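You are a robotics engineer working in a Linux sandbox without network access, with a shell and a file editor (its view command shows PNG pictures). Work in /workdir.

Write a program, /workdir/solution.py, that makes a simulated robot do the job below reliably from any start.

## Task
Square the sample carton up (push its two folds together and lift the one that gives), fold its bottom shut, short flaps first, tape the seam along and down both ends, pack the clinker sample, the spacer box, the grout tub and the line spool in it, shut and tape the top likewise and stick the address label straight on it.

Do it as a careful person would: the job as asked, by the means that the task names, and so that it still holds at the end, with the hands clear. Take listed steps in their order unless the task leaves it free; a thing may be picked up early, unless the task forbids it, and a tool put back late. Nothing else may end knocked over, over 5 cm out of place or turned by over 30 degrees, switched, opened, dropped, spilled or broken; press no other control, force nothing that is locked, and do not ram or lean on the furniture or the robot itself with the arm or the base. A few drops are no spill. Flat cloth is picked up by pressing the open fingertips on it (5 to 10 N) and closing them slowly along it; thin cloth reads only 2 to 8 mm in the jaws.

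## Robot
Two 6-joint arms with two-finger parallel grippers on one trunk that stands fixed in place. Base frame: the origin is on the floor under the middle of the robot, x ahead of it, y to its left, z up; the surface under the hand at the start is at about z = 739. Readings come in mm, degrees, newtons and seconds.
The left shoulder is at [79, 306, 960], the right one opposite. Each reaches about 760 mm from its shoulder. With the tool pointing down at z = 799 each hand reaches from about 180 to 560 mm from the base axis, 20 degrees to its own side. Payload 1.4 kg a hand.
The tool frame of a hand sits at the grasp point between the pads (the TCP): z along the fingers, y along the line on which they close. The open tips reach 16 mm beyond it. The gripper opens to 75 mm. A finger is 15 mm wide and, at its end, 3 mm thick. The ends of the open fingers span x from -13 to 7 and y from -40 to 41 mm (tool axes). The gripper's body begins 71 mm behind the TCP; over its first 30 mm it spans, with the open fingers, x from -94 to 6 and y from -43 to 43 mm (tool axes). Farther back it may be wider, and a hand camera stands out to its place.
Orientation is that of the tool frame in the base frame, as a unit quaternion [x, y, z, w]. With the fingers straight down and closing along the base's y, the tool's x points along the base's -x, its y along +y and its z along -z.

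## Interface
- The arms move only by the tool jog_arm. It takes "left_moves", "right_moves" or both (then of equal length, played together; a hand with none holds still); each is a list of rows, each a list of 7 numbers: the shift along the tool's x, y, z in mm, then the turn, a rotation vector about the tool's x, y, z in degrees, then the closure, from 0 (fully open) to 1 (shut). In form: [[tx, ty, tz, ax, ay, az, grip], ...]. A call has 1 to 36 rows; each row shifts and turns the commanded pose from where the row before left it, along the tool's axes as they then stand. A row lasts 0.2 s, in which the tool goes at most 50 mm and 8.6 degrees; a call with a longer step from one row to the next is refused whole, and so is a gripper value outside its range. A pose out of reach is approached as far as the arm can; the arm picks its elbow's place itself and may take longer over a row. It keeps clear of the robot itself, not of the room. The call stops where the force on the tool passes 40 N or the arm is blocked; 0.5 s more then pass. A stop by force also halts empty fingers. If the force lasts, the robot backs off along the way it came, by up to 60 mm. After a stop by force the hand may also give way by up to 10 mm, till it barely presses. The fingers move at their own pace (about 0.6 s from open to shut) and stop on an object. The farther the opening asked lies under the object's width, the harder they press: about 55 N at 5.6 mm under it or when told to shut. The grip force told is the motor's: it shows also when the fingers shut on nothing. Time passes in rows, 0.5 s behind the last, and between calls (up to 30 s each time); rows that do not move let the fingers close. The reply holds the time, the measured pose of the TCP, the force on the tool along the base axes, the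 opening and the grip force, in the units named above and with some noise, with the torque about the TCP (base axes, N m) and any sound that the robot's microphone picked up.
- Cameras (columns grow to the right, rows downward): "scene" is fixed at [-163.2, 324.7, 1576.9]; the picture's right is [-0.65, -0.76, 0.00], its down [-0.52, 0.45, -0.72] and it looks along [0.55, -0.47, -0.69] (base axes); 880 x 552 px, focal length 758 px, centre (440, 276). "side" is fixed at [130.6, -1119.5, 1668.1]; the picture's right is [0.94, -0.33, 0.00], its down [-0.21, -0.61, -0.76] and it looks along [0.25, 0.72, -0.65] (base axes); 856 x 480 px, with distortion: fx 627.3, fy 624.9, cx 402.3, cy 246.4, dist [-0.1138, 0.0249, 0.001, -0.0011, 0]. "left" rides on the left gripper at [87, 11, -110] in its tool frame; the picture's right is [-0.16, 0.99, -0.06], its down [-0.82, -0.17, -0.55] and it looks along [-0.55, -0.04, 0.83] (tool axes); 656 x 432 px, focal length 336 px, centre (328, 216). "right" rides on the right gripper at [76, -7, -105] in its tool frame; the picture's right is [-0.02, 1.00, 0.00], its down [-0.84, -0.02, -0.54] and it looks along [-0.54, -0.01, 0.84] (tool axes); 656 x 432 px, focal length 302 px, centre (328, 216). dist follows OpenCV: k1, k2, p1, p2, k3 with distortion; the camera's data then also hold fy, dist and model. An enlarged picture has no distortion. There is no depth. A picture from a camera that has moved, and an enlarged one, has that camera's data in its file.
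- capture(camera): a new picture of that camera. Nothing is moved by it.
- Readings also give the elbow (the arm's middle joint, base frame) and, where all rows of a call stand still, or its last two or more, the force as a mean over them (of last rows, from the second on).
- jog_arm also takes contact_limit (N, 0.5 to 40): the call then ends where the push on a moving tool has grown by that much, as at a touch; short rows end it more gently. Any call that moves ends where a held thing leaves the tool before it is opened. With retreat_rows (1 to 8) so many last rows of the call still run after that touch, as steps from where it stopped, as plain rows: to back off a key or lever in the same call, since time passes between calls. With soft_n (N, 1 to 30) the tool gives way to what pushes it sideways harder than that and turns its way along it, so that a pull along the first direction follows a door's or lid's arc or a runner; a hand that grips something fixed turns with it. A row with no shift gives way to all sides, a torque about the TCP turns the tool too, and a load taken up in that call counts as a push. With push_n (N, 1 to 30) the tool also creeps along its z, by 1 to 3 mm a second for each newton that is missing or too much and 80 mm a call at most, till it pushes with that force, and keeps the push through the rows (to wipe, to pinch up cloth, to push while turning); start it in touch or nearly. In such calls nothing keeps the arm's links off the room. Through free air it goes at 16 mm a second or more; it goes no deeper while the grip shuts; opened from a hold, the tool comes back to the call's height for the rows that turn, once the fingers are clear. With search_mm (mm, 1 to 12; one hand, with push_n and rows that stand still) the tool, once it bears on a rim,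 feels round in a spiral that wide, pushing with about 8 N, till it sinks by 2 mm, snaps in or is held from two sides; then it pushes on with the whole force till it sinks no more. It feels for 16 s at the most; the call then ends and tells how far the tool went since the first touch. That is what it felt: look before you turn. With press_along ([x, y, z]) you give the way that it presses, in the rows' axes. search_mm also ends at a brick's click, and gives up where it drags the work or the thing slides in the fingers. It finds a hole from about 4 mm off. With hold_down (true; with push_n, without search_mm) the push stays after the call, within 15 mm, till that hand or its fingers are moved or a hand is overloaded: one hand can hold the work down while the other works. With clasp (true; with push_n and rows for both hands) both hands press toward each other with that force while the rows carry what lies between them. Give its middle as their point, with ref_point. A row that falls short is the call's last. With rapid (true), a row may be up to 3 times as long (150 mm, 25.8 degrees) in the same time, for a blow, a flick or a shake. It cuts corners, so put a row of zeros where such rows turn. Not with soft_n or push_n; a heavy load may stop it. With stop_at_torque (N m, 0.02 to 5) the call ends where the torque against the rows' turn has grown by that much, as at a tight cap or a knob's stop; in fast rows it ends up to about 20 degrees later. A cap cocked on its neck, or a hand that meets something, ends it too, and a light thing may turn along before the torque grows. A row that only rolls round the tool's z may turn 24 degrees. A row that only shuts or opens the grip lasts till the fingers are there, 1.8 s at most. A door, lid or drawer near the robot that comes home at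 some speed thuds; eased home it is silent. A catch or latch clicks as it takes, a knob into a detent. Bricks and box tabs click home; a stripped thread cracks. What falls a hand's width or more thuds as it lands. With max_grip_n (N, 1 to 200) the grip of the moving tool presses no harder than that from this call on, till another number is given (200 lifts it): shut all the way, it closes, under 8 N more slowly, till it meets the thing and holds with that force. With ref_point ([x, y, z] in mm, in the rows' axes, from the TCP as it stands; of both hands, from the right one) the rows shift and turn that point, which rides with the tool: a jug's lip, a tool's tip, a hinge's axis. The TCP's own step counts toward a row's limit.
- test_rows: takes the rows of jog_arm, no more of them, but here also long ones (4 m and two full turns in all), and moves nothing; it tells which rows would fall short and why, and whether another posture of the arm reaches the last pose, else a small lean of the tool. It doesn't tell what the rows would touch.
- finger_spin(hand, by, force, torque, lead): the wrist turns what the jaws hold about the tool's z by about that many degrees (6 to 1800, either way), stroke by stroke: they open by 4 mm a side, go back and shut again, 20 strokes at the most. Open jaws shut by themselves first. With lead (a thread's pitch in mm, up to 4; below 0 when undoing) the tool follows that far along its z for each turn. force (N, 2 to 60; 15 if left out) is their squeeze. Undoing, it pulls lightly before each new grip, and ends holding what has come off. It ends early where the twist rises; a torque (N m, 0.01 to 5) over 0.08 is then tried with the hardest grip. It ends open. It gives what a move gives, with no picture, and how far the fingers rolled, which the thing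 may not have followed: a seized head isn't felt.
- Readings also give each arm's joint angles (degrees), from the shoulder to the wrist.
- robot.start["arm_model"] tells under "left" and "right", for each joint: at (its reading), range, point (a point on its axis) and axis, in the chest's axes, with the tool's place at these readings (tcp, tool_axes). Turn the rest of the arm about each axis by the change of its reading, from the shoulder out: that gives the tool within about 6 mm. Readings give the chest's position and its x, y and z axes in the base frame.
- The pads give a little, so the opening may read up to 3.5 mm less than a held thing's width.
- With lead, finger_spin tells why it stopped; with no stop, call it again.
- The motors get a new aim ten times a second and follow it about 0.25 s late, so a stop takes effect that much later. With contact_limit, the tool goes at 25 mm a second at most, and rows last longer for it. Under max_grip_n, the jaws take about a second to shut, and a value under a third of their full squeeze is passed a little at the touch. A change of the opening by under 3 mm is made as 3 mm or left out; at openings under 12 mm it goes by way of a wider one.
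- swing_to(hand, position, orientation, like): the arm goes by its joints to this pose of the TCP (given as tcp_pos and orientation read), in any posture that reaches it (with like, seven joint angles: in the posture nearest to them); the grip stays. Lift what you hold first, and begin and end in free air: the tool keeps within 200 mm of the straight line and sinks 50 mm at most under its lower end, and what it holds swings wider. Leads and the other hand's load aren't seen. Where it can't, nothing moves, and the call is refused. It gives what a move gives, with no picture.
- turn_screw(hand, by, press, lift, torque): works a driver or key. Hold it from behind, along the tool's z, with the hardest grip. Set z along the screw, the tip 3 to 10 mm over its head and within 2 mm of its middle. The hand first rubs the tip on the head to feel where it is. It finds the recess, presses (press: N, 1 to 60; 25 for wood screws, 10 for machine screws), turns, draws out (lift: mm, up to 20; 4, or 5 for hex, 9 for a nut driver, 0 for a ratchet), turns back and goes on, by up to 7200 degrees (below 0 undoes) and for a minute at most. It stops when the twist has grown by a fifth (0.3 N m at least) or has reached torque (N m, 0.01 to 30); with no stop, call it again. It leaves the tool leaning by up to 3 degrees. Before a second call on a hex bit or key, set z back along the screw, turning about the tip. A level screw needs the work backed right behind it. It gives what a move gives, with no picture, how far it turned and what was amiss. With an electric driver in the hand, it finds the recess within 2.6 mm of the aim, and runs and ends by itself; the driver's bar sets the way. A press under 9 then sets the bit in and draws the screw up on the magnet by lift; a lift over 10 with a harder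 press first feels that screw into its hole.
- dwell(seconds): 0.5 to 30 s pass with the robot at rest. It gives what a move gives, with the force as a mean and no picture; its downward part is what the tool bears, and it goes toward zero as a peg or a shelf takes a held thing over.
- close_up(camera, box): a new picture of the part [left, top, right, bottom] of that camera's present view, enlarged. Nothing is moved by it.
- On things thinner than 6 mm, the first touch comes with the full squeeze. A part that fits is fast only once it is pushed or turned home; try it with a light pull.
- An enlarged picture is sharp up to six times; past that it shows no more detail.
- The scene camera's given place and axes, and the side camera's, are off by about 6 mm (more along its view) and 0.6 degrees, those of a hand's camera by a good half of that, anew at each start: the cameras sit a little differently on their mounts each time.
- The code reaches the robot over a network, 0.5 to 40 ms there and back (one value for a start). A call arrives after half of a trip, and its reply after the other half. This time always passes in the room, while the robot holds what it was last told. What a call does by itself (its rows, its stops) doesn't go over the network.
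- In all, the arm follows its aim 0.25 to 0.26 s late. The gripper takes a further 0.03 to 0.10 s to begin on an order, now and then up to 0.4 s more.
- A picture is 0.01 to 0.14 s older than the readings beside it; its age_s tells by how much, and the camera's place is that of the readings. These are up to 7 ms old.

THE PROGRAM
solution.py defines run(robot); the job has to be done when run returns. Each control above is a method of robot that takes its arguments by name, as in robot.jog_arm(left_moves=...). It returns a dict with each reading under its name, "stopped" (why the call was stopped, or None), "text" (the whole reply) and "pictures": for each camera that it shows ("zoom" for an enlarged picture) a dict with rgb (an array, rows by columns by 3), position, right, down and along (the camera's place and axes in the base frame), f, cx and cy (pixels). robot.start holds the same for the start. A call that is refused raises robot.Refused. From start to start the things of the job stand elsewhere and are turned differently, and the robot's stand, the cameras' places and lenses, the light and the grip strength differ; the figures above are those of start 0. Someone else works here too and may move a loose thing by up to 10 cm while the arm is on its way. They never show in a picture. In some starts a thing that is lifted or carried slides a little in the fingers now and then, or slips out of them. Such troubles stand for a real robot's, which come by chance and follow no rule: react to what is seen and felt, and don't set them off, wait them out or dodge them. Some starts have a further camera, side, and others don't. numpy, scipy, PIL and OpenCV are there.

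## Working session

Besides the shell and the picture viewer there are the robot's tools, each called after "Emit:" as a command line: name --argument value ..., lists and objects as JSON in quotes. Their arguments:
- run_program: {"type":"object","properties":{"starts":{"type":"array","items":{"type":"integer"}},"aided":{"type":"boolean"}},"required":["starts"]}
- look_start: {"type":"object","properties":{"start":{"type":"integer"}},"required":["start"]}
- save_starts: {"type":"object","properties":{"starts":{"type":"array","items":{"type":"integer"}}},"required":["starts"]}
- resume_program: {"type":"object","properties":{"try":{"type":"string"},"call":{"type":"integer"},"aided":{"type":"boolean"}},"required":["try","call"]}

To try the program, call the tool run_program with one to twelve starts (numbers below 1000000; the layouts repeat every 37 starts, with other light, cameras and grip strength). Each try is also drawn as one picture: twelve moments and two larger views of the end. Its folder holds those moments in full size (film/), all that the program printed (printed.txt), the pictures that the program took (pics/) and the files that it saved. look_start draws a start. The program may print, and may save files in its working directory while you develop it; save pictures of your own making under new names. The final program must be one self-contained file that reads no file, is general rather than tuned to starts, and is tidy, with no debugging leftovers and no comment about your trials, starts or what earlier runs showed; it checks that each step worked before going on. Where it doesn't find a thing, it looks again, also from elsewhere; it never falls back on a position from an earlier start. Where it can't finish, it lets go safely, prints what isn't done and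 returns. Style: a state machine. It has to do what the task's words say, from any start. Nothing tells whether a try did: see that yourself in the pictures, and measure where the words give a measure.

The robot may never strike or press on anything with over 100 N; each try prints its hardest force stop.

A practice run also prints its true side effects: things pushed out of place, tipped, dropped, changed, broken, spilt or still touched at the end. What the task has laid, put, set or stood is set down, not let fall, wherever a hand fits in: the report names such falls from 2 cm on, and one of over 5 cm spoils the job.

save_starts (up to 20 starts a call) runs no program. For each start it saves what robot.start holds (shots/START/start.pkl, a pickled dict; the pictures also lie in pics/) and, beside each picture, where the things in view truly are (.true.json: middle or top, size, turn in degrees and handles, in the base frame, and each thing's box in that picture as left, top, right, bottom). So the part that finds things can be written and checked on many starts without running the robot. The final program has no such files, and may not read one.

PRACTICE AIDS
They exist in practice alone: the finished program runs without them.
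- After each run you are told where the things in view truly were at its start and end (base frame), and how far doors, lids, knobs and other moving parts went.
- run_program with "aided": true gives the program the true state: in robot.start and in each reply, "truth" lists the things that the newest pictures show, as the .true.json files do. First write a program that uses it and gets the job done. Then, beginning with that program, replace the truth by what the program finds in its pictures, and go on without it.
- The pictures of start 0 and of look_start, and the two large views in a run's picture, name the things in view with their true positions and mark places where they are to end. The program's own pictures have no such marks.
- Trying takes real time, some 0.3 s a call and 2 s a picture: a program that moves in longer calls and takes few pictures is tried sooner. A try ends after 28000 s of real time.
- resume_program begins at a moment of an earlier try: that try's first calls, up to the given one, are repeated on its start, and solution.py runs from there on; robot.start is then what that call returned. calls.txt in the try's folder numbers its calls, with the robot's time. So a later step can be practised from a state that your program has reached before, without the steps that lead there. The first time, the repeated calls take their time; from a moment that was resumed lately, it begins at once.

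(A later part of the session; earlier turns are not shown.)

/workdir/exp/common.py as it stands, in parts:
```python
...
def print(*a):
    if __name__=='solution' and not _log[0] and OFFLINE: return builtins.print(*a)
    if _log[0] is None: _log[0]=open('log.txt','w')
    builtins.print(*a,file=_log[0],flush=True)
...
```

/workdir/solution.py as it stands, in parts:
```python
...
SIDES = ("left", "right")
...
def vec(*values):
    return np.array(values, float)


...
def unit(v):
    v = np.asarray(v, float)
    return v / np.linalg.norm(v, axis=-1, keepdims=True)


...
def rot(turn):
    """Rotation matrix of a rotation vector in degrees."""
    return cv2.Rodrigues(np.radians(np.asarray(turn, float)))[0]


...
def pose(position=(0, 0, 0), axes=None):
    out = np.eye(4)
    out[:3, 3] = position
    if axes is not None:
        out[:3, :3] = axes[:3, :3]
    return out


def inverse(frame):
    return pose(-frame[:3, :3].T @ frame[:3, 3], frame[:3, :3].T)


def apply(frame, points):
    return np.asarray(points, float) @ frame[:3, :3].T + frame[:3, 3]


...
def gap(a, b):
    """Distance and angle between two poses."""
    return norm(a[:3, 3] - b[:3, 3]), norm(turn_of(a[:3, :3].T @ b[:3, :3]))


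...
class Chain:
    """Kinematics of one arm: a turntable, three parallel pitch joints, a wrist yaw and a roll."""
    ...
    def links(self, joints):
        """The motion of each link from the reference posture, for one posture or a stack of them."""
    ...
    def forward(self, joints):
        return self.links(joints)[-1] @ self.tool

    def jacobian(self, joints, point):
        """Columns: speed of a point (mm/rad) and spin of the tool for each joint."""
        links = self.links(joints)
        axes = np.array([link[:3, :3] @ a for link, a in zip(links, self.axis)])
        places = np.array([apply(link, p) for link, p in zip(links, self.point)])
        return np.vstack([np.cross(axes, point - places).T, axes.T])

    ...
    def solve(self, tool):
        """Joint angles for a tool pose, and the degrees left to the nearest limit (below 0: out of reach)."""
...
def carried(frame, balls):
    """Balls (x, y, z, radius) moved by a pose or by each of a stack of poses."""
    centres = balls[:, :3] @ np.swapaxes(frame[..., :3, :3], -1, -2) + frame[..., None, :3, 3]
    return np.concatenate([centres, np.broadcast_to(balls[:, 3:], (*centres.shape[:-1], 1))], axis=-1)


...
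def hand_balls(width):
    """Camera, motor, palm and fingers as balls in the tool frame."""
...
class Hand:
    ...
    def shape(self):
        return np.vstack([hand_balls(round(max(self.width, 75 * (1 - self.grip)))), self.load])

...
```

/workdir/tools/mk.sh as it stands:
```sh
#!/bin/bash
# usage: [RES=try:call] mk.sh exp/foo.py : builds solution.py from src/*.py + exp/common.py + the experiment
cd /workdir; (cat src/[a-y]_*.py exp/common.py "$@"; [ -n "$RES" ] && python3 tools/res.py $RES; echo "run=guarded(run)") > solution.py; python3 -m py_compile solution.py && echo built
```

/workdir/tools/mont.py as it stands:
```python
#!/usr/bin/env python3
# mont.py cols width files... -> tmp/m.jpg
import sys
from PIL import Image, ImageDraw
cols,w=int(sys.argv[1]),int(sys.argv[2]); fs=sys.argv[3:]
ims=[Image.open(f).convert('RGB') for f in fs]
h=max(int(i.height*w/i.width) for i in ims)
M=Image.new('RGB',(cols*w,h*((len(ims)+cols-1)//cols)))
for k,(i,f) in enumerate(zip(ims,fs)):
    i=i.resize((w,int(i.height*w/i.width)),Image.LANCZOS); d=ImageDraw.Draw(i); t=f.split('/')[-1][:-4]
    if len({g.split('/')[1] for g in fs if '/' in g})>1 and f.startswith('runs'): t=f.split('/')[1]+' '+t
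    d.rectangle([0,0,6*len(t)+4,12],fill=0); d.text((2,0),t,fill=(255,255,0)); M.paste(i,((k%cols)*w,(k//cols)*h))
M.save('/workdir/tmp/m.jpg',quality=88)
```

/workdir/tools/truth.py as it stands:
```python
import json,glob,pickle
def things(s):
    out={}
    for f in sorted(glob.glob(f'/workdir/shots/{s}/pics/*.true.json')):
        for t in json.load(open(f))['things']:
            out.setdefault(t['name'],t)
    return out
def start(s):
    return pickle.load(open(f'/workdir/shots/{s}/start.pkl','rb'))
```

Emit:
run_program --starts '[3,8,23]'

```text
start 3: the program ran to its end; ended at 467 s after 284 calls; force stops 0; side effects: none; picture: runs/056_start3/film.png
truly, at the start (base frame, mm): clinker sample middle [454.0, 81.0, 761.0], turned 70.0 degrees; sample carton inside top [434.0, -231.0, 832.0], turned -118.0 degrees; spacer box middle [511.0, -60.0, 766.0], turned -84.0 degrees; grout tub middle [432.0, 209.0, 767.0], turned -30.0 degrees; line spool middle [608.0, 90.0, 766.0], turned 172.0 degrees; address label middle [612.0, -35.0, 823.0], turned -92.0 degrees; sample carton left bottom flap middle [411.0, -184.0, 757.0], turned to 0.0 degrees (shut 90.0, open 0.0); sample carton front bottom flap middle [393.0, -209.0, 750.0], turned to 0.0 degrees (shut 90.0, open 0.0); sample carton back bottom flap middle [318.0, -350.0, 759.0], turned to 0.0 degrees (shut 90.0, open 0.0); sample carton left wall middle [488.0, -225.0, 757.0], turned to 2.0 degrees (shut 90.0, open 0.0); sample carton right bottom flap middle [307.0, -378.0, 753.0], turned to -0.0 degrees (shut 90.0, open 0.0); sample carton back wall middle [399.0, -393.0, 759.0], turned to 178.0 degrees (shut 90.0, open 0.0); sample carton right wall middle [384.0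, -420.0, 753.0], turned to 2.0 degrees (shut 90.0, open 0.0); sample carton left top flap middle [565.0, -266.0, 757.0], turned to 0.0 degrees (shut 90.0, open 0.0); sample carton front top flap middle [554.0, -294.0, 750.0], turned to 0.0 degrees (shut 90.0, open 0.0); sample carton back top flap middle [479.0, -436.0, 759.0], turned to 0.0 degrees (shut 90.0, open 0.0)
truly, at the end (base frame, mm): sample carton middle [474.0, -252.0, 750.0], turned -118.0 degrees; clinker sample middle [454.0, 81.0, 761.0], turned 70.0 degrees; sample carton inside top [434.0, -231.0, 832.0], turned -118.0 degrees; spacer box middle [511.0, -60.0, 766.0], turned -84.0 degrees; grout tub middle [432.0, 209.0, 767.0], turned -30.0 degrees; line spool middle [608.0, 90.0, 766.0], turned 172.0 degrees; address label middle [612.0, -35.0, 823.0], turned -92.0 degrees; sample carton left bottom flap middle [411.0, -184.0, 757.0], turned to 0.0 degrees (shut 90.0, open 0.0); sample carton front bottom flap middle [393.0, -209.0, 750.0], turned to 0.0 degrees (shut 90.0, open 0.0); sample carton left wall middle [488.0, -225.0, 757.0], turned to 2.0 degrees (shut 90.0, open 0.0); sample carton back bottom flap middle [318.0, -350.0, 759.0], turned to 0.0 degrees (shut 90.0, open 0.0); sample carton back wall middle [399.0, -393.0, 759.0], turned to 178.0 degrees (shut 90.0, open 0.0); sample carton right bottom flap middle [307.0, -378.0, 753.0], turned to -0.0 degrees (shut 90.0, open 0.0); sample carton left top flap middle [565.0, -266.0, 757.0], turned to 0.0 degrees (shut 90.0, open 0.0); sample carton front top flap middle [554.0, -294.0, 750.0], turned to 0.0 degrees (shut 90.0, open 0.0); sample carton right wall middle [384.0, -420.0, 753.0], turned to 2.0 degrees (shut 90.0,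 open 0.0)
truly, parts that move: sample carton left bottom flap turns from 90 (shut) to 0 (open) degrees: 0 at the start, 0 to 0 on the way, 0 at the end; sample carton front bottom flap turns from 90 (shut) to 0 (open) degrees: 0 at the start, 0 to 0 on the way, 0 at the end; sample carton back bottom flap turns from 90 (shut) to 0 (open) degrees: 0 at the start, 0 to 0 on the way, 0 at the end; sample carton left wall turns from 90 (shut) to 0 (open) degrees: 2 at the start, 2 to 2 on the way, 2 at the end; sample carton right bottom flap turns from 90 (shut) to 0 (open) degrees: -0 at the start, -0 to -0 on the way, -0 at the end; sample carton back wall turns from 90 (shut) to 0 (open) degrees: 178 at the start, 178 to 178 on the way, 178 at the end; sample carton right wall turns from 90 (shut) to 0 (open) degrees: 2 at the start, 2 to 2 on the way, 2 at the end; sample carton left top flap turns from 90 (shut) to 0 (open) degrees: 0 at the start, 0 to 0 on the way, 0 at the end

start 8: the program ran to its end; ended at 455 s after 284 calls; force stops 0; side effects: none; picture: runs/056_start8/film.png
truly, at the start (base frame, mm): sample carton middle [491.0, -177.0, 750.0], turned -91.0 degrees; clinker sample middle [323.0, 209.0, 760.0], turned -66.0 degrees; sample carton inside top [446.0, -176.0, 831.0], turned -91.0 degrees; spacer box middle [331.0, 61.0, 765.0], turned 113.0 degrees; grout tub middle [419.0, 5.0, 767.0], turned -176.0 degrees; line spool middle [427.0, 152.0, 765.0], turned -72.0 degrees; address label middle [567.0, 73.0, 823.0], turned -70.0 degrees; sample carton left bottom flap middle [404.0, -145.0, 756.0], turned to 0.0 degrees (shut 90.0, open 0.0); sample carton front bottom flap middle [399.0, -175.0, 750.0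], turned to 0.0 degrees (shut 90.0, open 0.0); sample carton left wall middle [491.0, -146.0, 756.0], turned to 2.0 degrees (shut 90.0, open 0.0); sample carton back bottom flap middle [397.0, -335.0, 759.0], turned to 0.0 degrees (shut 90.0, open 0.0); sample carton right bottom flap middle [400.0, -365.0, 753.0], turned to -0.0 degrees (shut 90.0, open 0.0); sample carton back wall middle [488.0, -336.0, 759.0], turned to 178.0 degrees (shut 90.0, open 0.0); sample carton right wall middle [488.0, -367.0, 753.0], turned to 2.0 degrees (shut 90.0, open 0.0); sample carton left top flap middle [579.0, -148.0, 756.0], turned to 0.0 degrees (shut 90.0, open 0.0); sample carton front top flap middle [582.0, -178.0, 750.0], turned to 0.0 degrees (shut 90.0, open 0.0)
truly, at the end (base frame, mm): sample carton middle [491.0, -177.0, 750.0], turned -91.0 degrees; clinker sample middle [323.0, 209.0, 760.0], turned -66.0 degrees; sample carton inside top [446.0, -176.0, 831.0], turned -91.0 degrees; spacer box middle [331.0, 61.0, 765.0], turned 113.0 degrees; grout tub middle [419.0, 5.0, 767.0], turned -176.0 degrees; line spool middle [427.0, 152.0, 765.0], turned -72.0 degrees; address label middle [567.0, 73.0, 823.0], turned -70.0 degrees; sample carton front bottom flap middle [399.0, -175.0, 750.0], turned to 0.0 degrees (shut 90.0, open 0.0); sample carton left bottom flap middle [404.0, -145.0, 756.0], turned to 0.0 degrees (shut 90.0, open 0.0); sample carton back bottom flap middle [397.0, -335.0, 759.0], turned to 0.0 degrees (shut 90.0, open 0.0); sample carton right bottom flap middle [400.0, -365.0, 753.0], turned to -0.0 degrees (shut 90.0, open 0.0); sample carton left wall middle [491.0, -146.0, 756.0], turned to 2.0 degrees (shut 90.0, open 0.0); sample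 carton back wall middle [488.0, -336.0, 759.0], turned to 178.0 degrees (shut 90.0, open 0.0); sample carton right wall middle [488.0, -367.0, 753.0], turned to 2.0 degrees (shut 90.0, open 0.0); sample carton front top flap middle [582.0, -178.0, 750.0], turned to 0.0 degrees (shut 90.0, open 0.0); sample carton left top flap middle [579.0, -148.0, 756.0], turned to 0.0 degrees (shut 90.0, open 0.0)
truly, parts that move: sample carton left bottom flap turns from 90 (shut) to 0 (open) degrees: 0 at the start, 0 to 0 on the way, 0 at the end; sample carton front bottom flap turns from 90 (shut) to 0 (open) degrees: 0 at the start, 0 to 0 on the way, 0 at the end; sample carton left wall turns from 90 (shut) to 0 (open) degrees: 2 at the start, 2 to 2 on the way, 2 at the end; sample carton back bottom flap turns from 90 (shut) to 0 (open) degrees: 0 at the start, 0 to 0 on the way, 0 at the end; sample carton right bottom flap turns from 90 (shut) to 0 (open) degrees: -0 at the start, -0 to -0 on the way, -0 at the end; sample carton back wall turns from 90 (shut) to 0 (open) degrees: 178 at the start, 178 to 178 on the way, 178 at the end; sample carton right wall turns from 90 (shut) to 0 (open) degrees: 2 at the start, 2 to 2 on the way, 2 at the end; sample carton left top flap turns from 90 (shut) to 0 (open) degrees: 0 at the start, 0 to 0 on the way, 0 at the end

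start 23: the program ran to its end; ended at 433 s after 276 calls; force stops 0; side effects: none; picture: runs/056_start23/film.png
truly, at the start (base frame, mm): sample carton middle [434.0, -96.0, 751.0], turned -84.0 degrees; clinker sample middle [366.0, 97.0, 761.0], turned 67.0 degrees; sample carton inside top [390.0, -100.0, 832.0], turned -84.0 degrees; spacer box middle [455.0, 182.0, 767.0], turned -148.0 degrees; grout tub middle [386.0, 288.0, 767.0], turned 45.0 degrees; line spool middle [625.0, 12.0, 767.0], turned -45.0 degrees; address label middle [585.0, 139.0, 824.0], turned -85.0 degrees; sample carton left bottom flap middle [344.0, -75.0, 757.0], turned to 0.0 degrees (shut 90.0, open 0.0); sample carton front bottom flap middle [343.0, -105.0, 751.0], turned to 0.0 degrees (shut 90.0, open 0.0); sample carton left wall middle [431.0, -66.0, 757.0], turned to 2.0 degrees (shut 90.0, open 0.0); sample carton back bottom flap middle [359.0, -264.0, 760.0], turned to 0.0 degrees (shut 90.0, open 0.0); sample carton left top flap middle [518.0, -58.0, 757.0], turned to 0.0 degrees (shut 90.0, open 0.0); sample carton back wall middle [450.0, -255.0, 760.0], turned to 178.0 degrees (shut 90.0, open 0.0); sample carton front top flap middle [525.0, -87.0, 751.0], turned to 0.0 degrees (shut 90.0, open 0.0); sample carton right bottom flap middle [366.0, -294.0, 753.0], turned to -0.0 degrees (shut 90.0, open 0.0); sample carton right wall middle [453.0, -285.0, 753.0], turned to 2.0 degrees (shut 90.0, open 0.0)
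truly, at the end (base frame, mm): sample carton middle [434.0, -96.0, 751.0], turned -84.0 degrees; clinker sample middle [366.0, 97.0, 761.0], turned 67.0 degrees; sample carton inside top [390.0, -100.0, 832.0], turned -84.0 degrees; spacer box middle [455.0, 182.0, 767.0], turned -148.0 degrees; grout tub middle [386.0, 288.0, 767.0], turned 45.0 degrees; line spool middle [625.0, 12.0, 767.0], turned -45.0 degrees; address label middle [585.0, 139.0, 824.0], turned -85.0 degrees; sample carton back bottom flap middle [359.0, -264.0, 760.0], turned to 0.0 degrees (shut 90.0, open 0.0); sample carton back wall middle [450.0, -255.0, 760.0], turned to 178.0 degrees (shut 90.0, open 0.0); sample carton right bottom flap middle [366.0, -294.0, 753.0], turned to -0.0 degrees (shut 90.0, open 0.0); sample carton right wall middle [453.0, -285.0, 753.0], turned to 2.0 degrees (shut 90.0, open 0.0); sample carton front bottom flap middle [343.0, -105.0, 751.0], turned to 0.0 degrees (shut 90.0, open 0.0); sample carton back top flap middle [541.0, -247.0, 760.0], turned to 0.0 degrees (shut 90.0, open 0.0); sample carton left bottom flap middle [344.0, -75.0, 757.0], turned to 0.0 degrees (shut 90.0, open 0.0); sample carton left wall middle [431.0, -66.0, 757.0], turned to 2.0 degrees (shut 90.0, open 0.0); sample carton right top flap middle [540.0, -277.0, 753.0], turned to -0.0 degrees (shut 90.0, open 0.0)
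truly, parts that move: sample carton left bottom flap turns from 90 (shut) to 0 (open) degrees: 0 at the start, 0 to 0 on the way, 0 at the end; sample carton front bottom flap turns from 90 (shut) to 0 (open) degrees: 0 at the start, 0 to 0 on the way, 0 at the end; sample carton left wall turns from 90 (shut) to 0 (open) degrees: 2 at the start, 2 to 2 on the way, 2 at the end; sample carton back bottom flap turns from 90 (shut) to 0 (open) degrees: 0 at the start, 0 to 0 on the way, 0 at the end; sample carton left top flap turns from 90 (shut) to 0 (open) degrees: 0 at the start, 0 to 0 on the way, 0 at the end; sample carton back wall turns from 90 (shut) to 0 (open) degrees: 178 at the start, 178 to 178 on the way, 178 at the end; sample carton front top flap turns from 90 (shut) to 0 (open) degrees: 0 at the start, 0 to 0 on the way, 0 at the end; sample carton right bottom flap turns from 90 (shut) to 0 (open) degrees: -0 at the start, -0 to -0 on the way, -0 at the end
```

```bash
cd /workdir; ls runs | tail -3; cat runs/05[6-8]*/log.txt; python3 tools/mont.py 5 330 $(for d in runs/05[6-8]*; do ls $d/pics/*.png | sed -n '7p;15p;28p;44p;57p'; done)
```

```text
056_start23
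056_start3
056_start8cat: 'runs/05[6-8]*/log.txt': No such file or directory
```

View /workdir/tmp/m.jpg

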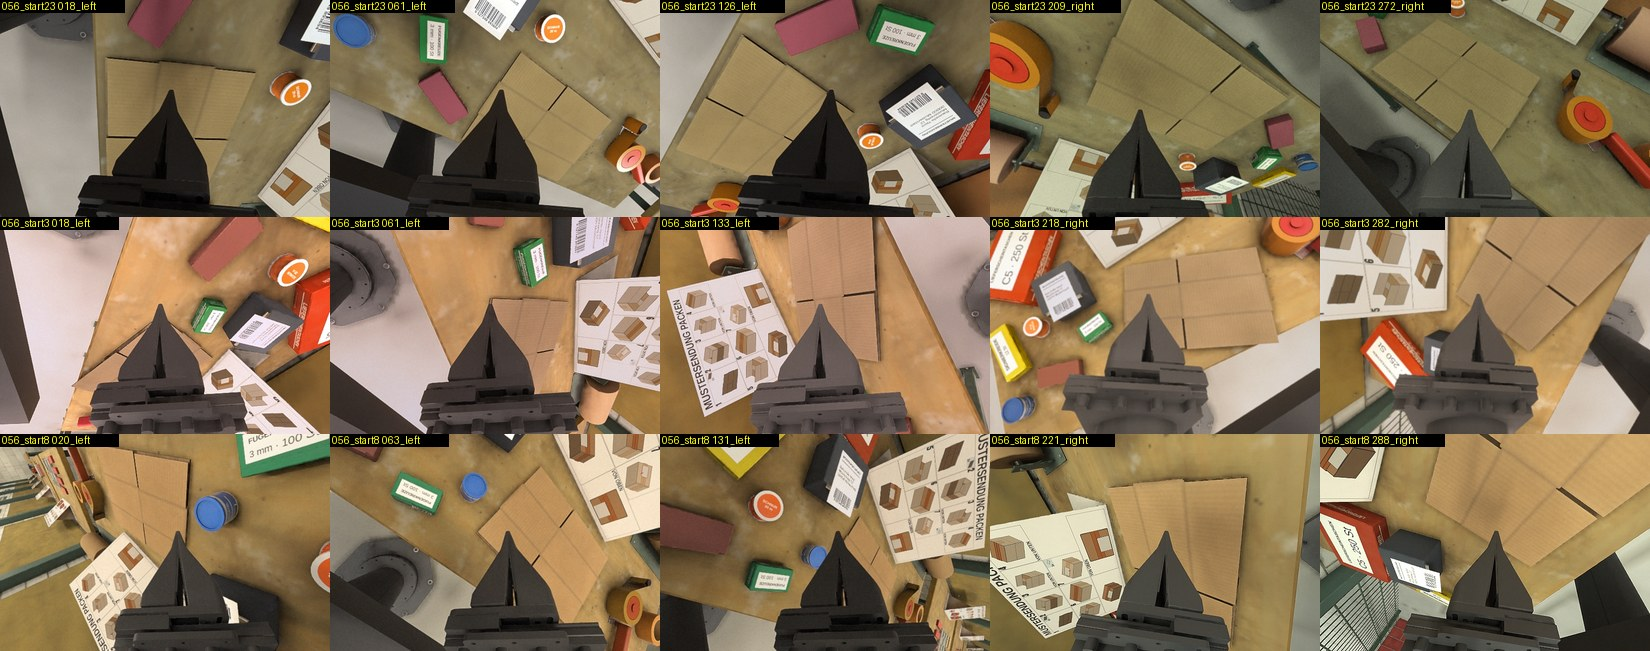

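```bash
cd /workdir && cat > tools/ba0.py <<'E'
import sys; sys.path.insert(0,'.')
from solution import *
import builtins,time; P=builtins.print
k=sys.argv[1]; D=pickle.load(open(f'runs/056_start{k}/cal.pkl','rb')); V=D['views']; t0=time.time()
sift=cv2.SIFT_create(900,contrastThreshold=.015)
for v in V:
    p=v['pic']; C=pose(p['position'],Rotation.from_matrix(np.column_stack([p['right'],p['down'],p['along']])).as_matrix()); v['C']=C
    m=np.full(p['rgb'].shape[:2],255,np.uint8)
    for x,y,z,r in carried(inverse(C)@v['read'],hand_balls(0)[4:]):
        if z>10: cv2.circle(m,(int(p['cx']+p['f']*x/z),int(p['cy']+p['f']*y/z)),int(p['f']*r/z+22),0,-1)
    kp,d=sift.detectAndCompute(cv2.cvtColor(p['rgb'],cv2.COLOR_RGB2GRAY),m)
    u=np.array([a.pt for a in kp])+.25; v['ray']=unit(np.c_[(u-[p['cx'],p['cy']])/p['f'],np.ones(len(u))]); v['d']=np.sqrt(d/d.sum(1,keepdims=True))
P('feat',np.median([len(v['d']) for v in V]),time.time()-t0)
M=[]
for i,j in itertools.combinations(range(len(V)),2):
    a,b=V[i],V[j]; S=a['d']@b['d'].T; n=S.argmax(1); r=np.arange(len(n)); mut=S.argmax(0)[n]==r; s1=S[r,n].copy(); S[r,n]=0
    ok=mut&((1-s1)<.7*(1-S.max(1)))
    if ok.sum()<15: continue
    A,B=a['ray'][ok],b['ray'][n[ok]]
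    E,inl=cv2.findEssentialMat(A[:,:2]/A[:,2:],B[:,:2]/B[:,2:],np.eye(3),cv2.RANSAC,.99,1/330,300)
    if inl is not None and inl.sum()>=15: w=np.flatnonzero(inl); w=w[np.linspace(0,len(w)-1,min(40,len(w))).astype(int)]; M+=[(i,j,*x,*y) for x,y in zip(A[w],B[w])]
M=np.array(M); P('matches',len(M),'pairs',len(set(map(tuple,M[:,:2]))),time.time()-t0)
for v in V: v.pop('d'); v.pop('pic')
pickle.dump((V,M,D['model']),open(f'tmp/ba{k}.pkl','wb'))
E
cat > tools/ba1.py <<'E'
import sys; sys.path.insert(0,'.')
from solution import *
import builtins,time; P=builtins.print; np.set_printoptions(precision=2)
def gravity(c,q):
    L=c.links(q); w=apply(c.tool,c.wrist_in_tool); t=np.zeros(6)
    for n,p,m in ((1,(c.point[1]+c.point[2])/2,1.47),(2,(c.point[2]+c.point[3])/2,.98),(3,w+vec(30,0,15),.47),(4,w,.4),(5,apply(c.tool,(-36,0,-95)),.7)):
        t[:n+1]-=(c.jacobian(q,apply(L[n],p))[2]*m*9.81/1000)[:n+1]
    return t
def load(k):
    V,M,model=pickle.load(open(f'tmp/ba{k}.pkl','rb')); CH=[Chain(model[s],vec(0,0,960)) for s in SIDES]
    return V,M,CH
def epi(C,M):
    i,j=M[:,0].astype(int),M[:,1].astype(int)
    a=np.einsum('nij,nj->ni',C[i,:3,:3],M[:,2:5]); b=np.einsum('nij,nj->ni',C[j,:3,:3],M[:,5:8]); t=C[j,:3,3]-C[i,:3,3]
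    ta,tb=np.cross(t,a),np.cross(t,b); return 330*(ta*b).sum(1)/np.sqrt((ta**2).sum(1)+(tb**2).sum(1))
def gn(f,sig,scales=(20,10,4,2,1,.7,.5,.5),x=None):
    x=np.zeros(len(sig)) if x is None else x
    for s in scales:
        r=f(x*sig); J=np.array([(f((x+1e-3*e)*sig)-r)/1e-3 for e in np.eye(len(x))]).T; w=1/(1+(r/s)**2)**2/s**2
        x=x-np.linalg.solve((J.T*w)@J+np.eye(len(x)),J.T@(w*r)+x)
    return x*sig,f(x*sig)
if __name__=='__main__':
  for k in sys.argv[1:]:
    V,M,CH=load(k); Q=np.array([v['joints'] for v in V]).reshape(2,30,6); A=np.array([v['aim'] for v in V]).reshape(2,30,6); C0=np.array([v['C'] for v in V]).reshape(2,30,4,4)
    P(k,'fk',max(gap(CH[i//30].forward(v['joints']),v['read'])[0] for i,v in enumerate(V)))
    G=np.array([[gravity(CH[h],q) for q in Q[h]] for h in (0,1)]); K=np.array([np.linalg.inv(CH[h].forward(Q[h]))@C0[h] for h in (0,1)]); Fr=np.tanh((A-Q)/.1)
    def f(x):
        x=x.reshape(2,5,6); return epi(np.concatenate([CH[h].forward(Q[h]+x[h,0]+x[h,2]*G[h]+x[h,3]*np.tanh(G[h]/.05)+x[h,4]*Fr[h])@K[h]@pose(x[h,1,:3],rot(x[h,1,3:])) for h in (0,1)]),M[::2])
    for use in ((0,0,0),(1,0,0),(1,1,0),(1,1,1)):
        sig=np.tile(np.r_[[1.5]*6,3,3,4,.35,.35,.35,vec(0,.1,.1,1,1,1)*use[0],[.5*use[1]]*6,[.5*use[2]]*6],2); x,r=gn(f,sig); P(use,'median px',np.median(abs(r)).round(3))
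    for row in np.hstack(x.reshape(2,5,6)): P(row)
E
for k in 3 8 23; do python3 tools/ba0.py $k; done; python3 tools/ba1.py 3 8 23
```

```text
feat 686.5 2.8142569065093994
matches 29726 pairs 974 68.67949843406677
feat 654.5 2.6198489665985107
matches 30619 pairs 1068 59.63000416755676
feat 710.0 2.499274969100952
matches 26681 pairs 937 64.05370664596558
3 fk 0.9681855415307281
(0, 0, 0) median px 0.514
(1, 0, 0) median px 0.404
(1, 1, 0) median px 0.357
(1, 1, 1) median px 0.261
[ 1.44 -0.62  0.69 -3.53 -0.7   3.28 -2.43 -0.15  0.49  0.35 -1.96  0.65]
[ 4.07  1.61 -5.09 -0.04  0.47 -0.03  2.46  3.18 -3.25  0.23  0.23  0.15]
[ 0.    0.07  0.01  0.29  0.4  -0.25  0.    0.05  0.08  0.32  0.98  0.02]
[ 0.   -0.07  0.08  0.15  0.17  0.13  0.   -0.02  0.05  0.15  0.05 -0.01]
[-0.12 -0.01  0.    0.    0.   -0.03 -0.16 -0.   -0.   -0.01 -0.05 -0.02]
8 fk 0.7299186427112058
(0, 0, 0) median px 0.5
(1, 0, 0) median px 0.406
(1, 1, 0) median px 0.381
(1, 1, 1) median px 0.299
[ 0.79 -0.23  0.64 -3.29 -2.15 -4.07 -2.44  0.49  0.19  0.47 -2.82  0.99]
[-0.29  1.33 -3.24  0.25 -0.12  0.37  1.77 -1.18 -0.16  0.32 -0.06 -0.11]
[ 0.    0.07  0.02  0.21  0.03 -0.11  0.    0.05  0.05  0.37  0.76  0.07]
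[ 0.   -0.02  0.07  0.11  0.13  0.23  0.    0.05  0.02  0.15  0.1  -0.07]
[-0.13 -0.02  0.01 -0.01 -0.06 -0.02 -0.12 -0.02 -0.01 -0.01  0.01 -0.01]
23 fk 0.7717268401267143
(0, 0, 0) median px 0.49
(1, 0, 0) median px 0.408
(1, 1, 0) median px 0.378
(1, 1, 1) median px 0.283
[ 1.09  0.21  0.36  1.99  1.02 -2.5  -0.09  0.11  0.86  3.61  1.44 -0.06]
[ 2.57  0.69 -3.98 -0.23 -0.13 -0.08  0.02 -2.7   2.49 -0.44  0.27  0.08]
[ 0.    0.04 -0.02  0.26  0.13 -0.03  0.    0.04 -0.05  0.35  0.15 -0.26]
[ 0.    0.02  0.04  0.11  0.08 -0.07  0.    0.01  0.1   0.13  0.13  0.16]
[-0.15 -0.03  0.    0.    0.01 -0.04 -0.12 -0.05 -0.05 -0.04 -0.05 -0.06]
```

```bash
cd /workdir
python3 - <<'E'
import sys; sys.path.insert(0,'tools'); sys.argv=['']
from ba1 import *
for k in (3,8,23):
    V,M,CH=load(k); E=np.array([v['aim']-v['joints'] for v in V]).reshape(2,30,6)
    for h in (0,1):
        G=np.array([gravity(CH[h],v['joints']) for v in V[30*h:30*h+30]])
        P(k,h,'lo',np.percentile(E[h],10,axis=0),'hi',np.percentile(E[h],90,axis=0),'slope',np.array([np.polyfit(G[:,j],E[h,:,j],1)[0] for j in range(1,5)]))
P(G.mean(0),G.std(0))
E
```

```text
3 0 lo [-0.25 -0.23 -0.44 -0.37 -0.45 -0.44] hi [0.22 0.45 0.13 0.46 0.37 0.22] slope [ 0.03 -0.05 -0.27 -0.79]
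3 1 lo [-0.29 -0.58 -0.37 -0.61 -0.51 -0.32] hi [0.14 0.34 0.47 0.46 0.13 0.25] slope [ 0.05  0.05 -0.5  -0.67]
8 0 lo [-0.21 -0.43 -0.54 -0.62 -0.37 -0.26] hi [0.34 0.54 0.4  0.44 0.61 0.64] slope [ 0.08  0.05 -0.41 -0.9 ]
8 1 lo [-0.33 -0.55 -0.26 -0.34 -0.44 -0.48] hi [0.16 0.28 0.47 0.41 0.31 0.21] slope [ 0.03  0.05 -0.33 -0.75]
23 0 lo [-0.25 -0.52 -0.35 -0.66 -0.32 -0.55] hi [0.17 0.46 0.49 0.25 0.31 0.26] slope [ 0.06 -0.28 -0.3  -0.67]
23 1 lo [-0.3  -0.35 -0.6  -0.37 -0.49 -0.4 ] hi [0.28 0.74 0.14 0.37 0.26 0.3 ] slope [ 0.07  0.05 -0.06 -0.42]
[0.   7.03 5.23 0.35 0.04 0.01] [0.   2.71 0.58 0.42 0.26 0.02]
```

Emit:
save_starts --starts '[41,78,374]'

```text
shots/41: start.pkl, pics/000_scene.true.json, pics/000_right.true.json, pics/000_left.true.json, pics/000_side.true.json
shots/78: start.pkl, pics/000_scene.true.json, pics/000_right.true.json, pics/000_left.true.json, pics/000_side.true.json
shots/374: start.pkl, pics/000_scene.true.json, pics/000_right.true.json, pics/000_left.true.json, pics/000_side.true.json
```

```bash
cd /workdir && python3 - <<'E'
import sys; sys.path.insert(0,'tools')
import truth as T, numpy as np
N=('clinker sample','spacer box','grout tub','line spool','address label','crayon pack','sample carton')
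for n in N:
    A=[T.things(s).get(n) for s in range(37)]; A=[a for a in A if a]; S=np.array([a['size'] for a in A]); C=np.array([a['centre'] for a in A])
    print(n,S.min(0),S.max(0),{a['tilt'] for a in A},C.min(0)[:2],C.max(0)[:2])
for s in (4,41,78,374):
    t=T.things(s); print(s,[(t[n]['centre'],t[n]['yaw']) for n in N[:2]+N[-1:] if n in t],t[N[0]]['size'],list(T.start(s)['pictures']))
print(sorted(round(T.things(s)['address label']['yaw']) for s in range(37))[::6])
E
cat exp/sq.py exp/e12.py exp/e15.py exp/e16.py
```

```text
clinker sample [107.  48.  23.] [124.  56.  27.] {0} [ 248. -102.] [604. 335.]
spacer box [74. 44. 32.] [86. 52. 37.] {0} [ 301. -189.] [577. 330.]
grout tub [50. 50. 35.] [58. 58. 41.] {0} [257. -95.] [699. 330.]
line spool [48. 48. 34.] [56. 56. 39.] {0} [ 261. -154.] [625. 319.]
address label [ 76. 114.   0.] [ 76. 114.   0.] {0} [ 447. -109.] [689. 221.]
crayon pack [140.  56.  20.] [162.  65.  24.] {0} [424. 119.] [639. 409.]
sample carton [220. 101.   4.] [220. 101.   4.] {0} [ 358. -340.] [534. -53.]
4 [([323.0, 127.0, 747.0], -91.0), ([471.0, 233.0, 753.0], 93.0), ([358.0, -124.0, 737.0], -82.0)] [123.0, 55.0, 24.0] ['scene', 'right', 'left', 'side']
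41 [([323.0, 127.0, 747.0], -91.0), ([471.0, 233.0, 753.0], 93.0), ([358.0, -124.0, 737.0], -82.0)] [123.0, 55.0, 24.0] ['scene', 'right', 'left', 'side']
78 [([323.0, 127.0, 747.0], -91.0), ([471.0, 233.0, 753.0], 93.0), ([358.0, -124.0, 737.0], -82.0)] [123.0, 55.0, 24.0] ['scene', 'right', 'left', 'side']
374 [([323.0, 127.0, 747.0], -91.0), ([471.0, 233.0, 753.0], 93.0), ([358.0, -124.0, 737.0], -82.0)] [123.0, 55.0, 24.0] ['scene', 'right', 'left', 'side']
[-112, -98, -91, -88, -85, -83, -70]
tip=vec(-3,0,16)
def wall(rig):
    T=truth(rig)
    for n in ('left','right'):
        if f'sample carton {n} wall' in T: return T[f'sample carton {n} wall']['now']
    return 180-T.get('sample carton back wall',{}).get('now',178)
def lying(rig):
    B,th,F=oracle(truth(rig)); yaw=heading(-B[:3,1]); return apply(B,-80*vec(sin(th),-cos(th),0)-4*X),yaw,vec(cos(yaw),sin(yaw),0)
WEDGE=vec(-17,0,12)
def square(rig,top):
    robot=rig.robot; R=rig.right; L=rig.left
    C,yaw,er=lying(rig)
    def lp(a,z,f=0,fz=0,t=30): p=C+er*a+z*Z; return L.chain.pressing(tipat(p,pointing(yaw,t,-90),tip),p,f*er+fz*Z)
    def rp(a,z,f=0,fz=0,t=20): p=C+er*a+z*Z; return R.chain.pressing(tipat(p,pointing(yaw+160,t,0),WEDGE),p,-f*er+fz*Z)
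    def at(H): d=apply(H.read,tip if H is L else WEDGE)-C; return d@er,d[2]
    def rep(t): print(rig.robot._n-1,t,'L',np.array(at(L)),I([L.force@er,L.force[2]]),'R',np.array(at(R)),I([R.force@er,R.force[2]]),'W',wall(rig),truth(rig).get('sample carton',{}).get('tilt'),I([(lying(rig)[0]-C)@er]))
    rig.go(left=lp(-118,100),right=rp(285,100),lg=1,rg=1)
    rig.go(left=lp(-118,20),right=rp(285,30))
    rig.go(left=lp(-118,-3),right=rp(285,6),hold=2,step=8); rep('down')
    zl=at(L)[1]; zr=at(R)[1]; al=at(L)[0]
    rig.go(left=lp(al,zl,0,-2),right=rp(al+378,zr+1),hold=2,step=5); ar=al+380; rep('in')
    for f in (10,17,24,30):
        rig.go(left=lp(al,zl,f,-3-f*.2),right=rp(ar,zr+max(0,f-10)*.9,f),step=8); rep('push')
    if wall(rig)<4 and not OFFLINE: snap(rig,'scene','a0'); raise Trouble('flat')
    S=((24,35,4),(16,50,8),(8,65,15))
    rig.go(left=[lp(al,zl,f,-3-f*.2) for f,z,d in S],right=[rp(ar-d,zr+z,f) for f,z,d in S],step=8); rep('ease')
    arc=lambda a,fz=0,t=15: rp(al+224+160*cos(a),8+160*sin(a),0,fz,t)
    A=(45,60,75,90)
    rig.go(left=[lp(al,zl,0,-2,t=max(30,a-50)) for a in A],right=[arc(a,-a/15) for a in A],step=12); rep('a90')
    rig.go(left=[lp(al-40,zl+30,t=40),lp(al-90,zl+120,t=40)]); rep('leftaway')
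    rig.go(right=[arc(100,-8),arc(112,-8,10)],step=10); rep('112')
    rig.go(right=rp(al+224+160*cos(112),8+160*sin(top)+4,0,-2,0),step=10); rep('over'); snap(rig,'scene','a0')
    rig.go(right=[rp(al+224+160*(cos(112)-cos(top)+cos(a)),12+160*sin(a),0,0,0) for a in range(top,85,-10)],step=10); rep('back')
    rig.go(right=shifted(R.aim,20*Z+20*er)); rep('free')
def run(robot):
    rig=Rig(robot); R=rig.right; L=rig.left
    snap(rig,'side'); B,th,_=oracle(truth(rig))
    if OFFLINE: B,th=box((462,-109,803),-18,90),52
    y0=heading(B[:3,1])-90; B=box(B[:3,3],y0,90); C=apply(B,-80*vec(sin(th),-cos(th),0)); C[2]=735; F=box(C,y0,90)
    lp=lambda a,z: tipat(apply(F,(z,a,0)),pointing(y0-65,52,-90),tip)
    roof=lambda a,dy=0: pose(apply(F,(6+160*sin(a),-160*cos(a)+dy,95)),pointing(y0,70,-90))
    rig.go(left=via(L,lp(135,15),850)); rig.go(left=lp(114,2),step=8,hold=1)
    rig.go(right=[roof(a) for a in (60,75,90,105,118)],step=15,hold=2); cstate(rig); show(rig,'118')
    rig.go(left=[lp(160,30),lp(260,90)])
    rig.go(right=[roof(a,160*cos(a)+75) for a in (130,145,158)],step=12,hold=2); cstate(rig); show(rig,'158','r'); zoom(rig,'scene',C,'a',220)
    rig.go(right=[shifted(roof(a,160*cos(a)+75*(a-90)/68),(158-a)*.2*Z) for a in (145,130,110,90)],step=15,hold=2); snap(rig,'side'); cstate(rig); show(rig,'90','r')
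    P=R.aim[:3,3].copy(); c=vec(420,-140,735+131); E=apply(box(c,-10,0),(82,0,95)); path=[]
    for t in np.linspace(0,1,9)[1:]:
        a=90*t; p=P+(E-P)*t; p[2]=735+14+164*cos(a)+226*sin(a); path.append(pose(p,pointing(y0+(-10-y0)*t,min(70,max(16,90-a-5)),-90)))
    rig.go(right=path,step=15,hold=2); cstate(rig); show(rig,'up','r')
    rig.go(right=shifted(R.aim,25*X),rg=0,step=8,hold=3)
    rig.go(right=raised(R,R.aim,1040),step=12); snap(rig,'side'); B=cstate(rig); show(rig,'free','r')
    if OFFLINE: B=box((460,-140,866),-13,0)
    def sp(H,a,F=0*X,r=68):
        k=1 if H is L else -1; W=B@pose((0,110*k,46.5)); p=apply(W,(0,k*(-r*sin(a)+6*cos(a)),r*cos(a)+6*sin(a)))
        return H.chain.pressing(tipat(p,W[:3,:3]@pointing(-90*k+(20 if k>0 else -20),55,0),vec(-13+min(20,max(0,a)/3),0,16)),p,F)
    rig.go(left=via(L,sp(L,-25),1040),right=via(R,sp(R,-25),1040),lg=1,rg=1); show(rig,'pre'); cstate(rig)
    def to(A):
        for a in A:
            rig.go(left=sp(L,a,-L.force),right=sp(R,a,-R.force),step=8,hold=3); _,th,F=oracle(truth(rig)); g=lambda n:F.get(n+' bottom',np.nan)
            print(a,'W',round(th),'flaps',np.array([g(n) for n in ('left','right','front','back')]),I(L.force@B[:3,:3]),I(R.force@B[:3,:3]))
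            if abs(th-90)>25 and not OFFLINE: raise Trouble('shear')
    to((0,15,30,45,60,75,90,90)); zoom(rig,'side',B[:3,3]+60*Z,'b',130); show(rig); to((75,60,45,30,60,90,105,120,120)); zoom(rig,'side',B[:3,3]+60*Z,'c',130); to((105,90,75,60,45))
    rig.go(left=shifted(L.aim,60*Z+60*Y),right=shifted(R.aim,60*Z-60*Y)); cstate(rig)
    rig.take(robot.dwell(seconds=20)); cstate(rig); show(rig,'end'); zoom(rig,'side',B[:3,3]+60*Z,'d',130)
def flapframe(B,k,a): return B@pose((0,112*k,46.5),rot(a*k*X))
def run(robot):
    rig=Rig(robot); R=rig.right; L=rig.left
    snap(rig,'side'); B=cstate(rig)
    if OFFLINE: B=box((450,-125,866),-12,0)
    def rep(t):
        B2,th,F=oracle(truth(rig)); g=lambda n:F.get(n+' bottom',np.nan)
        print(rig.robot._n+CALL0-1,t,'W',round(th),'flaps',np.array([g(n) for n in ('left','right','front','back')]),I(R.force@B[:3,:3]),'w',R.width,I((B2[:3,3]-B[:3,3])@B[:3,:3]),I(turn_of(B[:3,:3].T@B2[:3,:3])))
    rig.go(left=via(L,pose((330,300,950),pointing(0,20,0)),960))
    for k,P,x in ((-1,20,-3),(1,20,-3)):
        def tp(a,t,r=52,w=0,f=0):
            p=apply(flapframe(B,k,a),(x,2*k*(w>0),r)); A=B[:3,:3]@rot(t*k*X)@pointing(0,P,0)
            return R.chain.pressing(tipat(p,A,vec(-3,k*w/2,16)),p,-f*Z)
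        rig.go(right=[tp(0,0,105)],rg=0); rig.go(right=tp(0,0),step=15,hold=2); rep('at'); snap(rig,'right',f'at{k}'); snap(rig,'side')
        rig.go(rg=1,hold=2); rep('pinch')
        if k<0: B=box((440,-180,866),28,0); rig.go(right=tp(0,0),step=10,turn=4,hold=2); rep('moved')
        rig.go(right=[tp(a,a,f=3) for a in (10,25,40,55)],step=8,turn=5,hold=2); rep('55'); zoom(rig,'side',B[:3,3]+60*Z,f'a{k}',160)
        rig.go(right=tp(60,50,w=60,f=4),rg=.2,step=12,hold=2); rep('open')
        rig.go(right=[tp(70,30,w=60,f=5),tp(85,0,w=60,f=6)],step=8,hold=2); rep('85')
        for a in (100,115,130): rig.go(right=tp(a,0,w=60,f=6),step=8,hold=4); rep(a)
        zoom(rig,'side',B[:3,3]+60*Z,f'b{k}',160)
        rig.go(right=[tp(90,0,w=60),tp(30,0,115,w=60)],step=15); rep('free')
        if not OFFLINE: B=cstate(rig)
def run(robot):
    rig=Rig(robot); R=rig.right; L=rig.left
    snap(rig,'side'); B=cstate(rig)
    if OFFLINE: B=box((434,-174,866),27,0)
    rep=lambda t: frep(rig,B,t)
    rig.go(right=jpath(R,iron(R,B,115,y=-50)),rg=1)
    for k in (1,-1):
        def tp(a,y=76,r=53,f=0,P=72):
            F=longframe(B,k,a); p=apply(F,(0,y,r)); return L.chain.pressing(tipat(p,F[:3,:3]@pointing(-90,P,0),CT),p,-f*Z)
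        rig.go(left=via(L,tp(0,135),1000),lg=0); rig.go(left=tp(0),step=15,hold=2)
        rig.go(lg=1,hold=2); rep('pinch')
        if k>0: rig.go(right=[iron(R,B,25),iron(R,B,-5,5)],step=12,hold=2)
        rig.go(left=[tp(a,f=4) for a in (0,10,20,32)],step=8,turn=5,hold=2)
        if k>0: rig.go(right=[iron(R,B,20),iron(R,B,60,y=-50),iron(R,B,110,y=-90)],step=20)
        rig.go(left=[tp(a,f=5) for a in (45,60,76)],step=8,turn=5,hold=12); rep(76)
        rig.go(left=[tp(a) for a in (60,46)],step=12,hold=1); rig.go(lg=.75); rig.go(left=tp(46,140),step=15); rep('free')
    zoom(rig,'side',B[:3,3]+60*Z,'a',160)
    rig.go(left=[fork(L,B,130,75,P=80),fork(L,B,35,75,P=80)],lg=0); snap(rig,'left','a1'); snap(rig,'side')
    for z,f,P in ((40,3,80),(25,10,78),(10,15,72),(0,21,60)): rig.go(left=fork(L,B,35,z,f,P),step=8,hold=2); rep(z)
    if not OFFLINE and oracle(truth(rig))[2].get('front bottom',90)<75: raise Trouble('open')
    rig.go(lg=.3,hold=3); rep('narrow'); zoom(rig,'side',B[:3,3]+60*Z,'b',160); snap(rig,'left','c')
    rig.go(right=via(R,pose((400,-520,950),pointing(-30,30,0)),1000),rg=.2)
    G=pose(vec(460,-566,764)+rot(43*Z)@vec(235,-34,0),rot(43*Z)); T=G@GRIP
    rig.go(right=[shifted(T,100*Z)],rg=0.2); rig.go(right=T,step=15,hold=2)
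    rig.go(rg=1,hold=3); rig.go(right=shifted(T,100*Z),step=12,hold=3)
    H=gp(R,apply(B,(0,-200,40)),27,-20)
    rig.go(right=jpath(R,H),step=20,turn=5,hold=3); show(rig,'hang','r',True); snap(rig,'right','hang'); gstate(rig); snap(rig,'left','d'); snap(rig,'side','s1'); rep('end')
```

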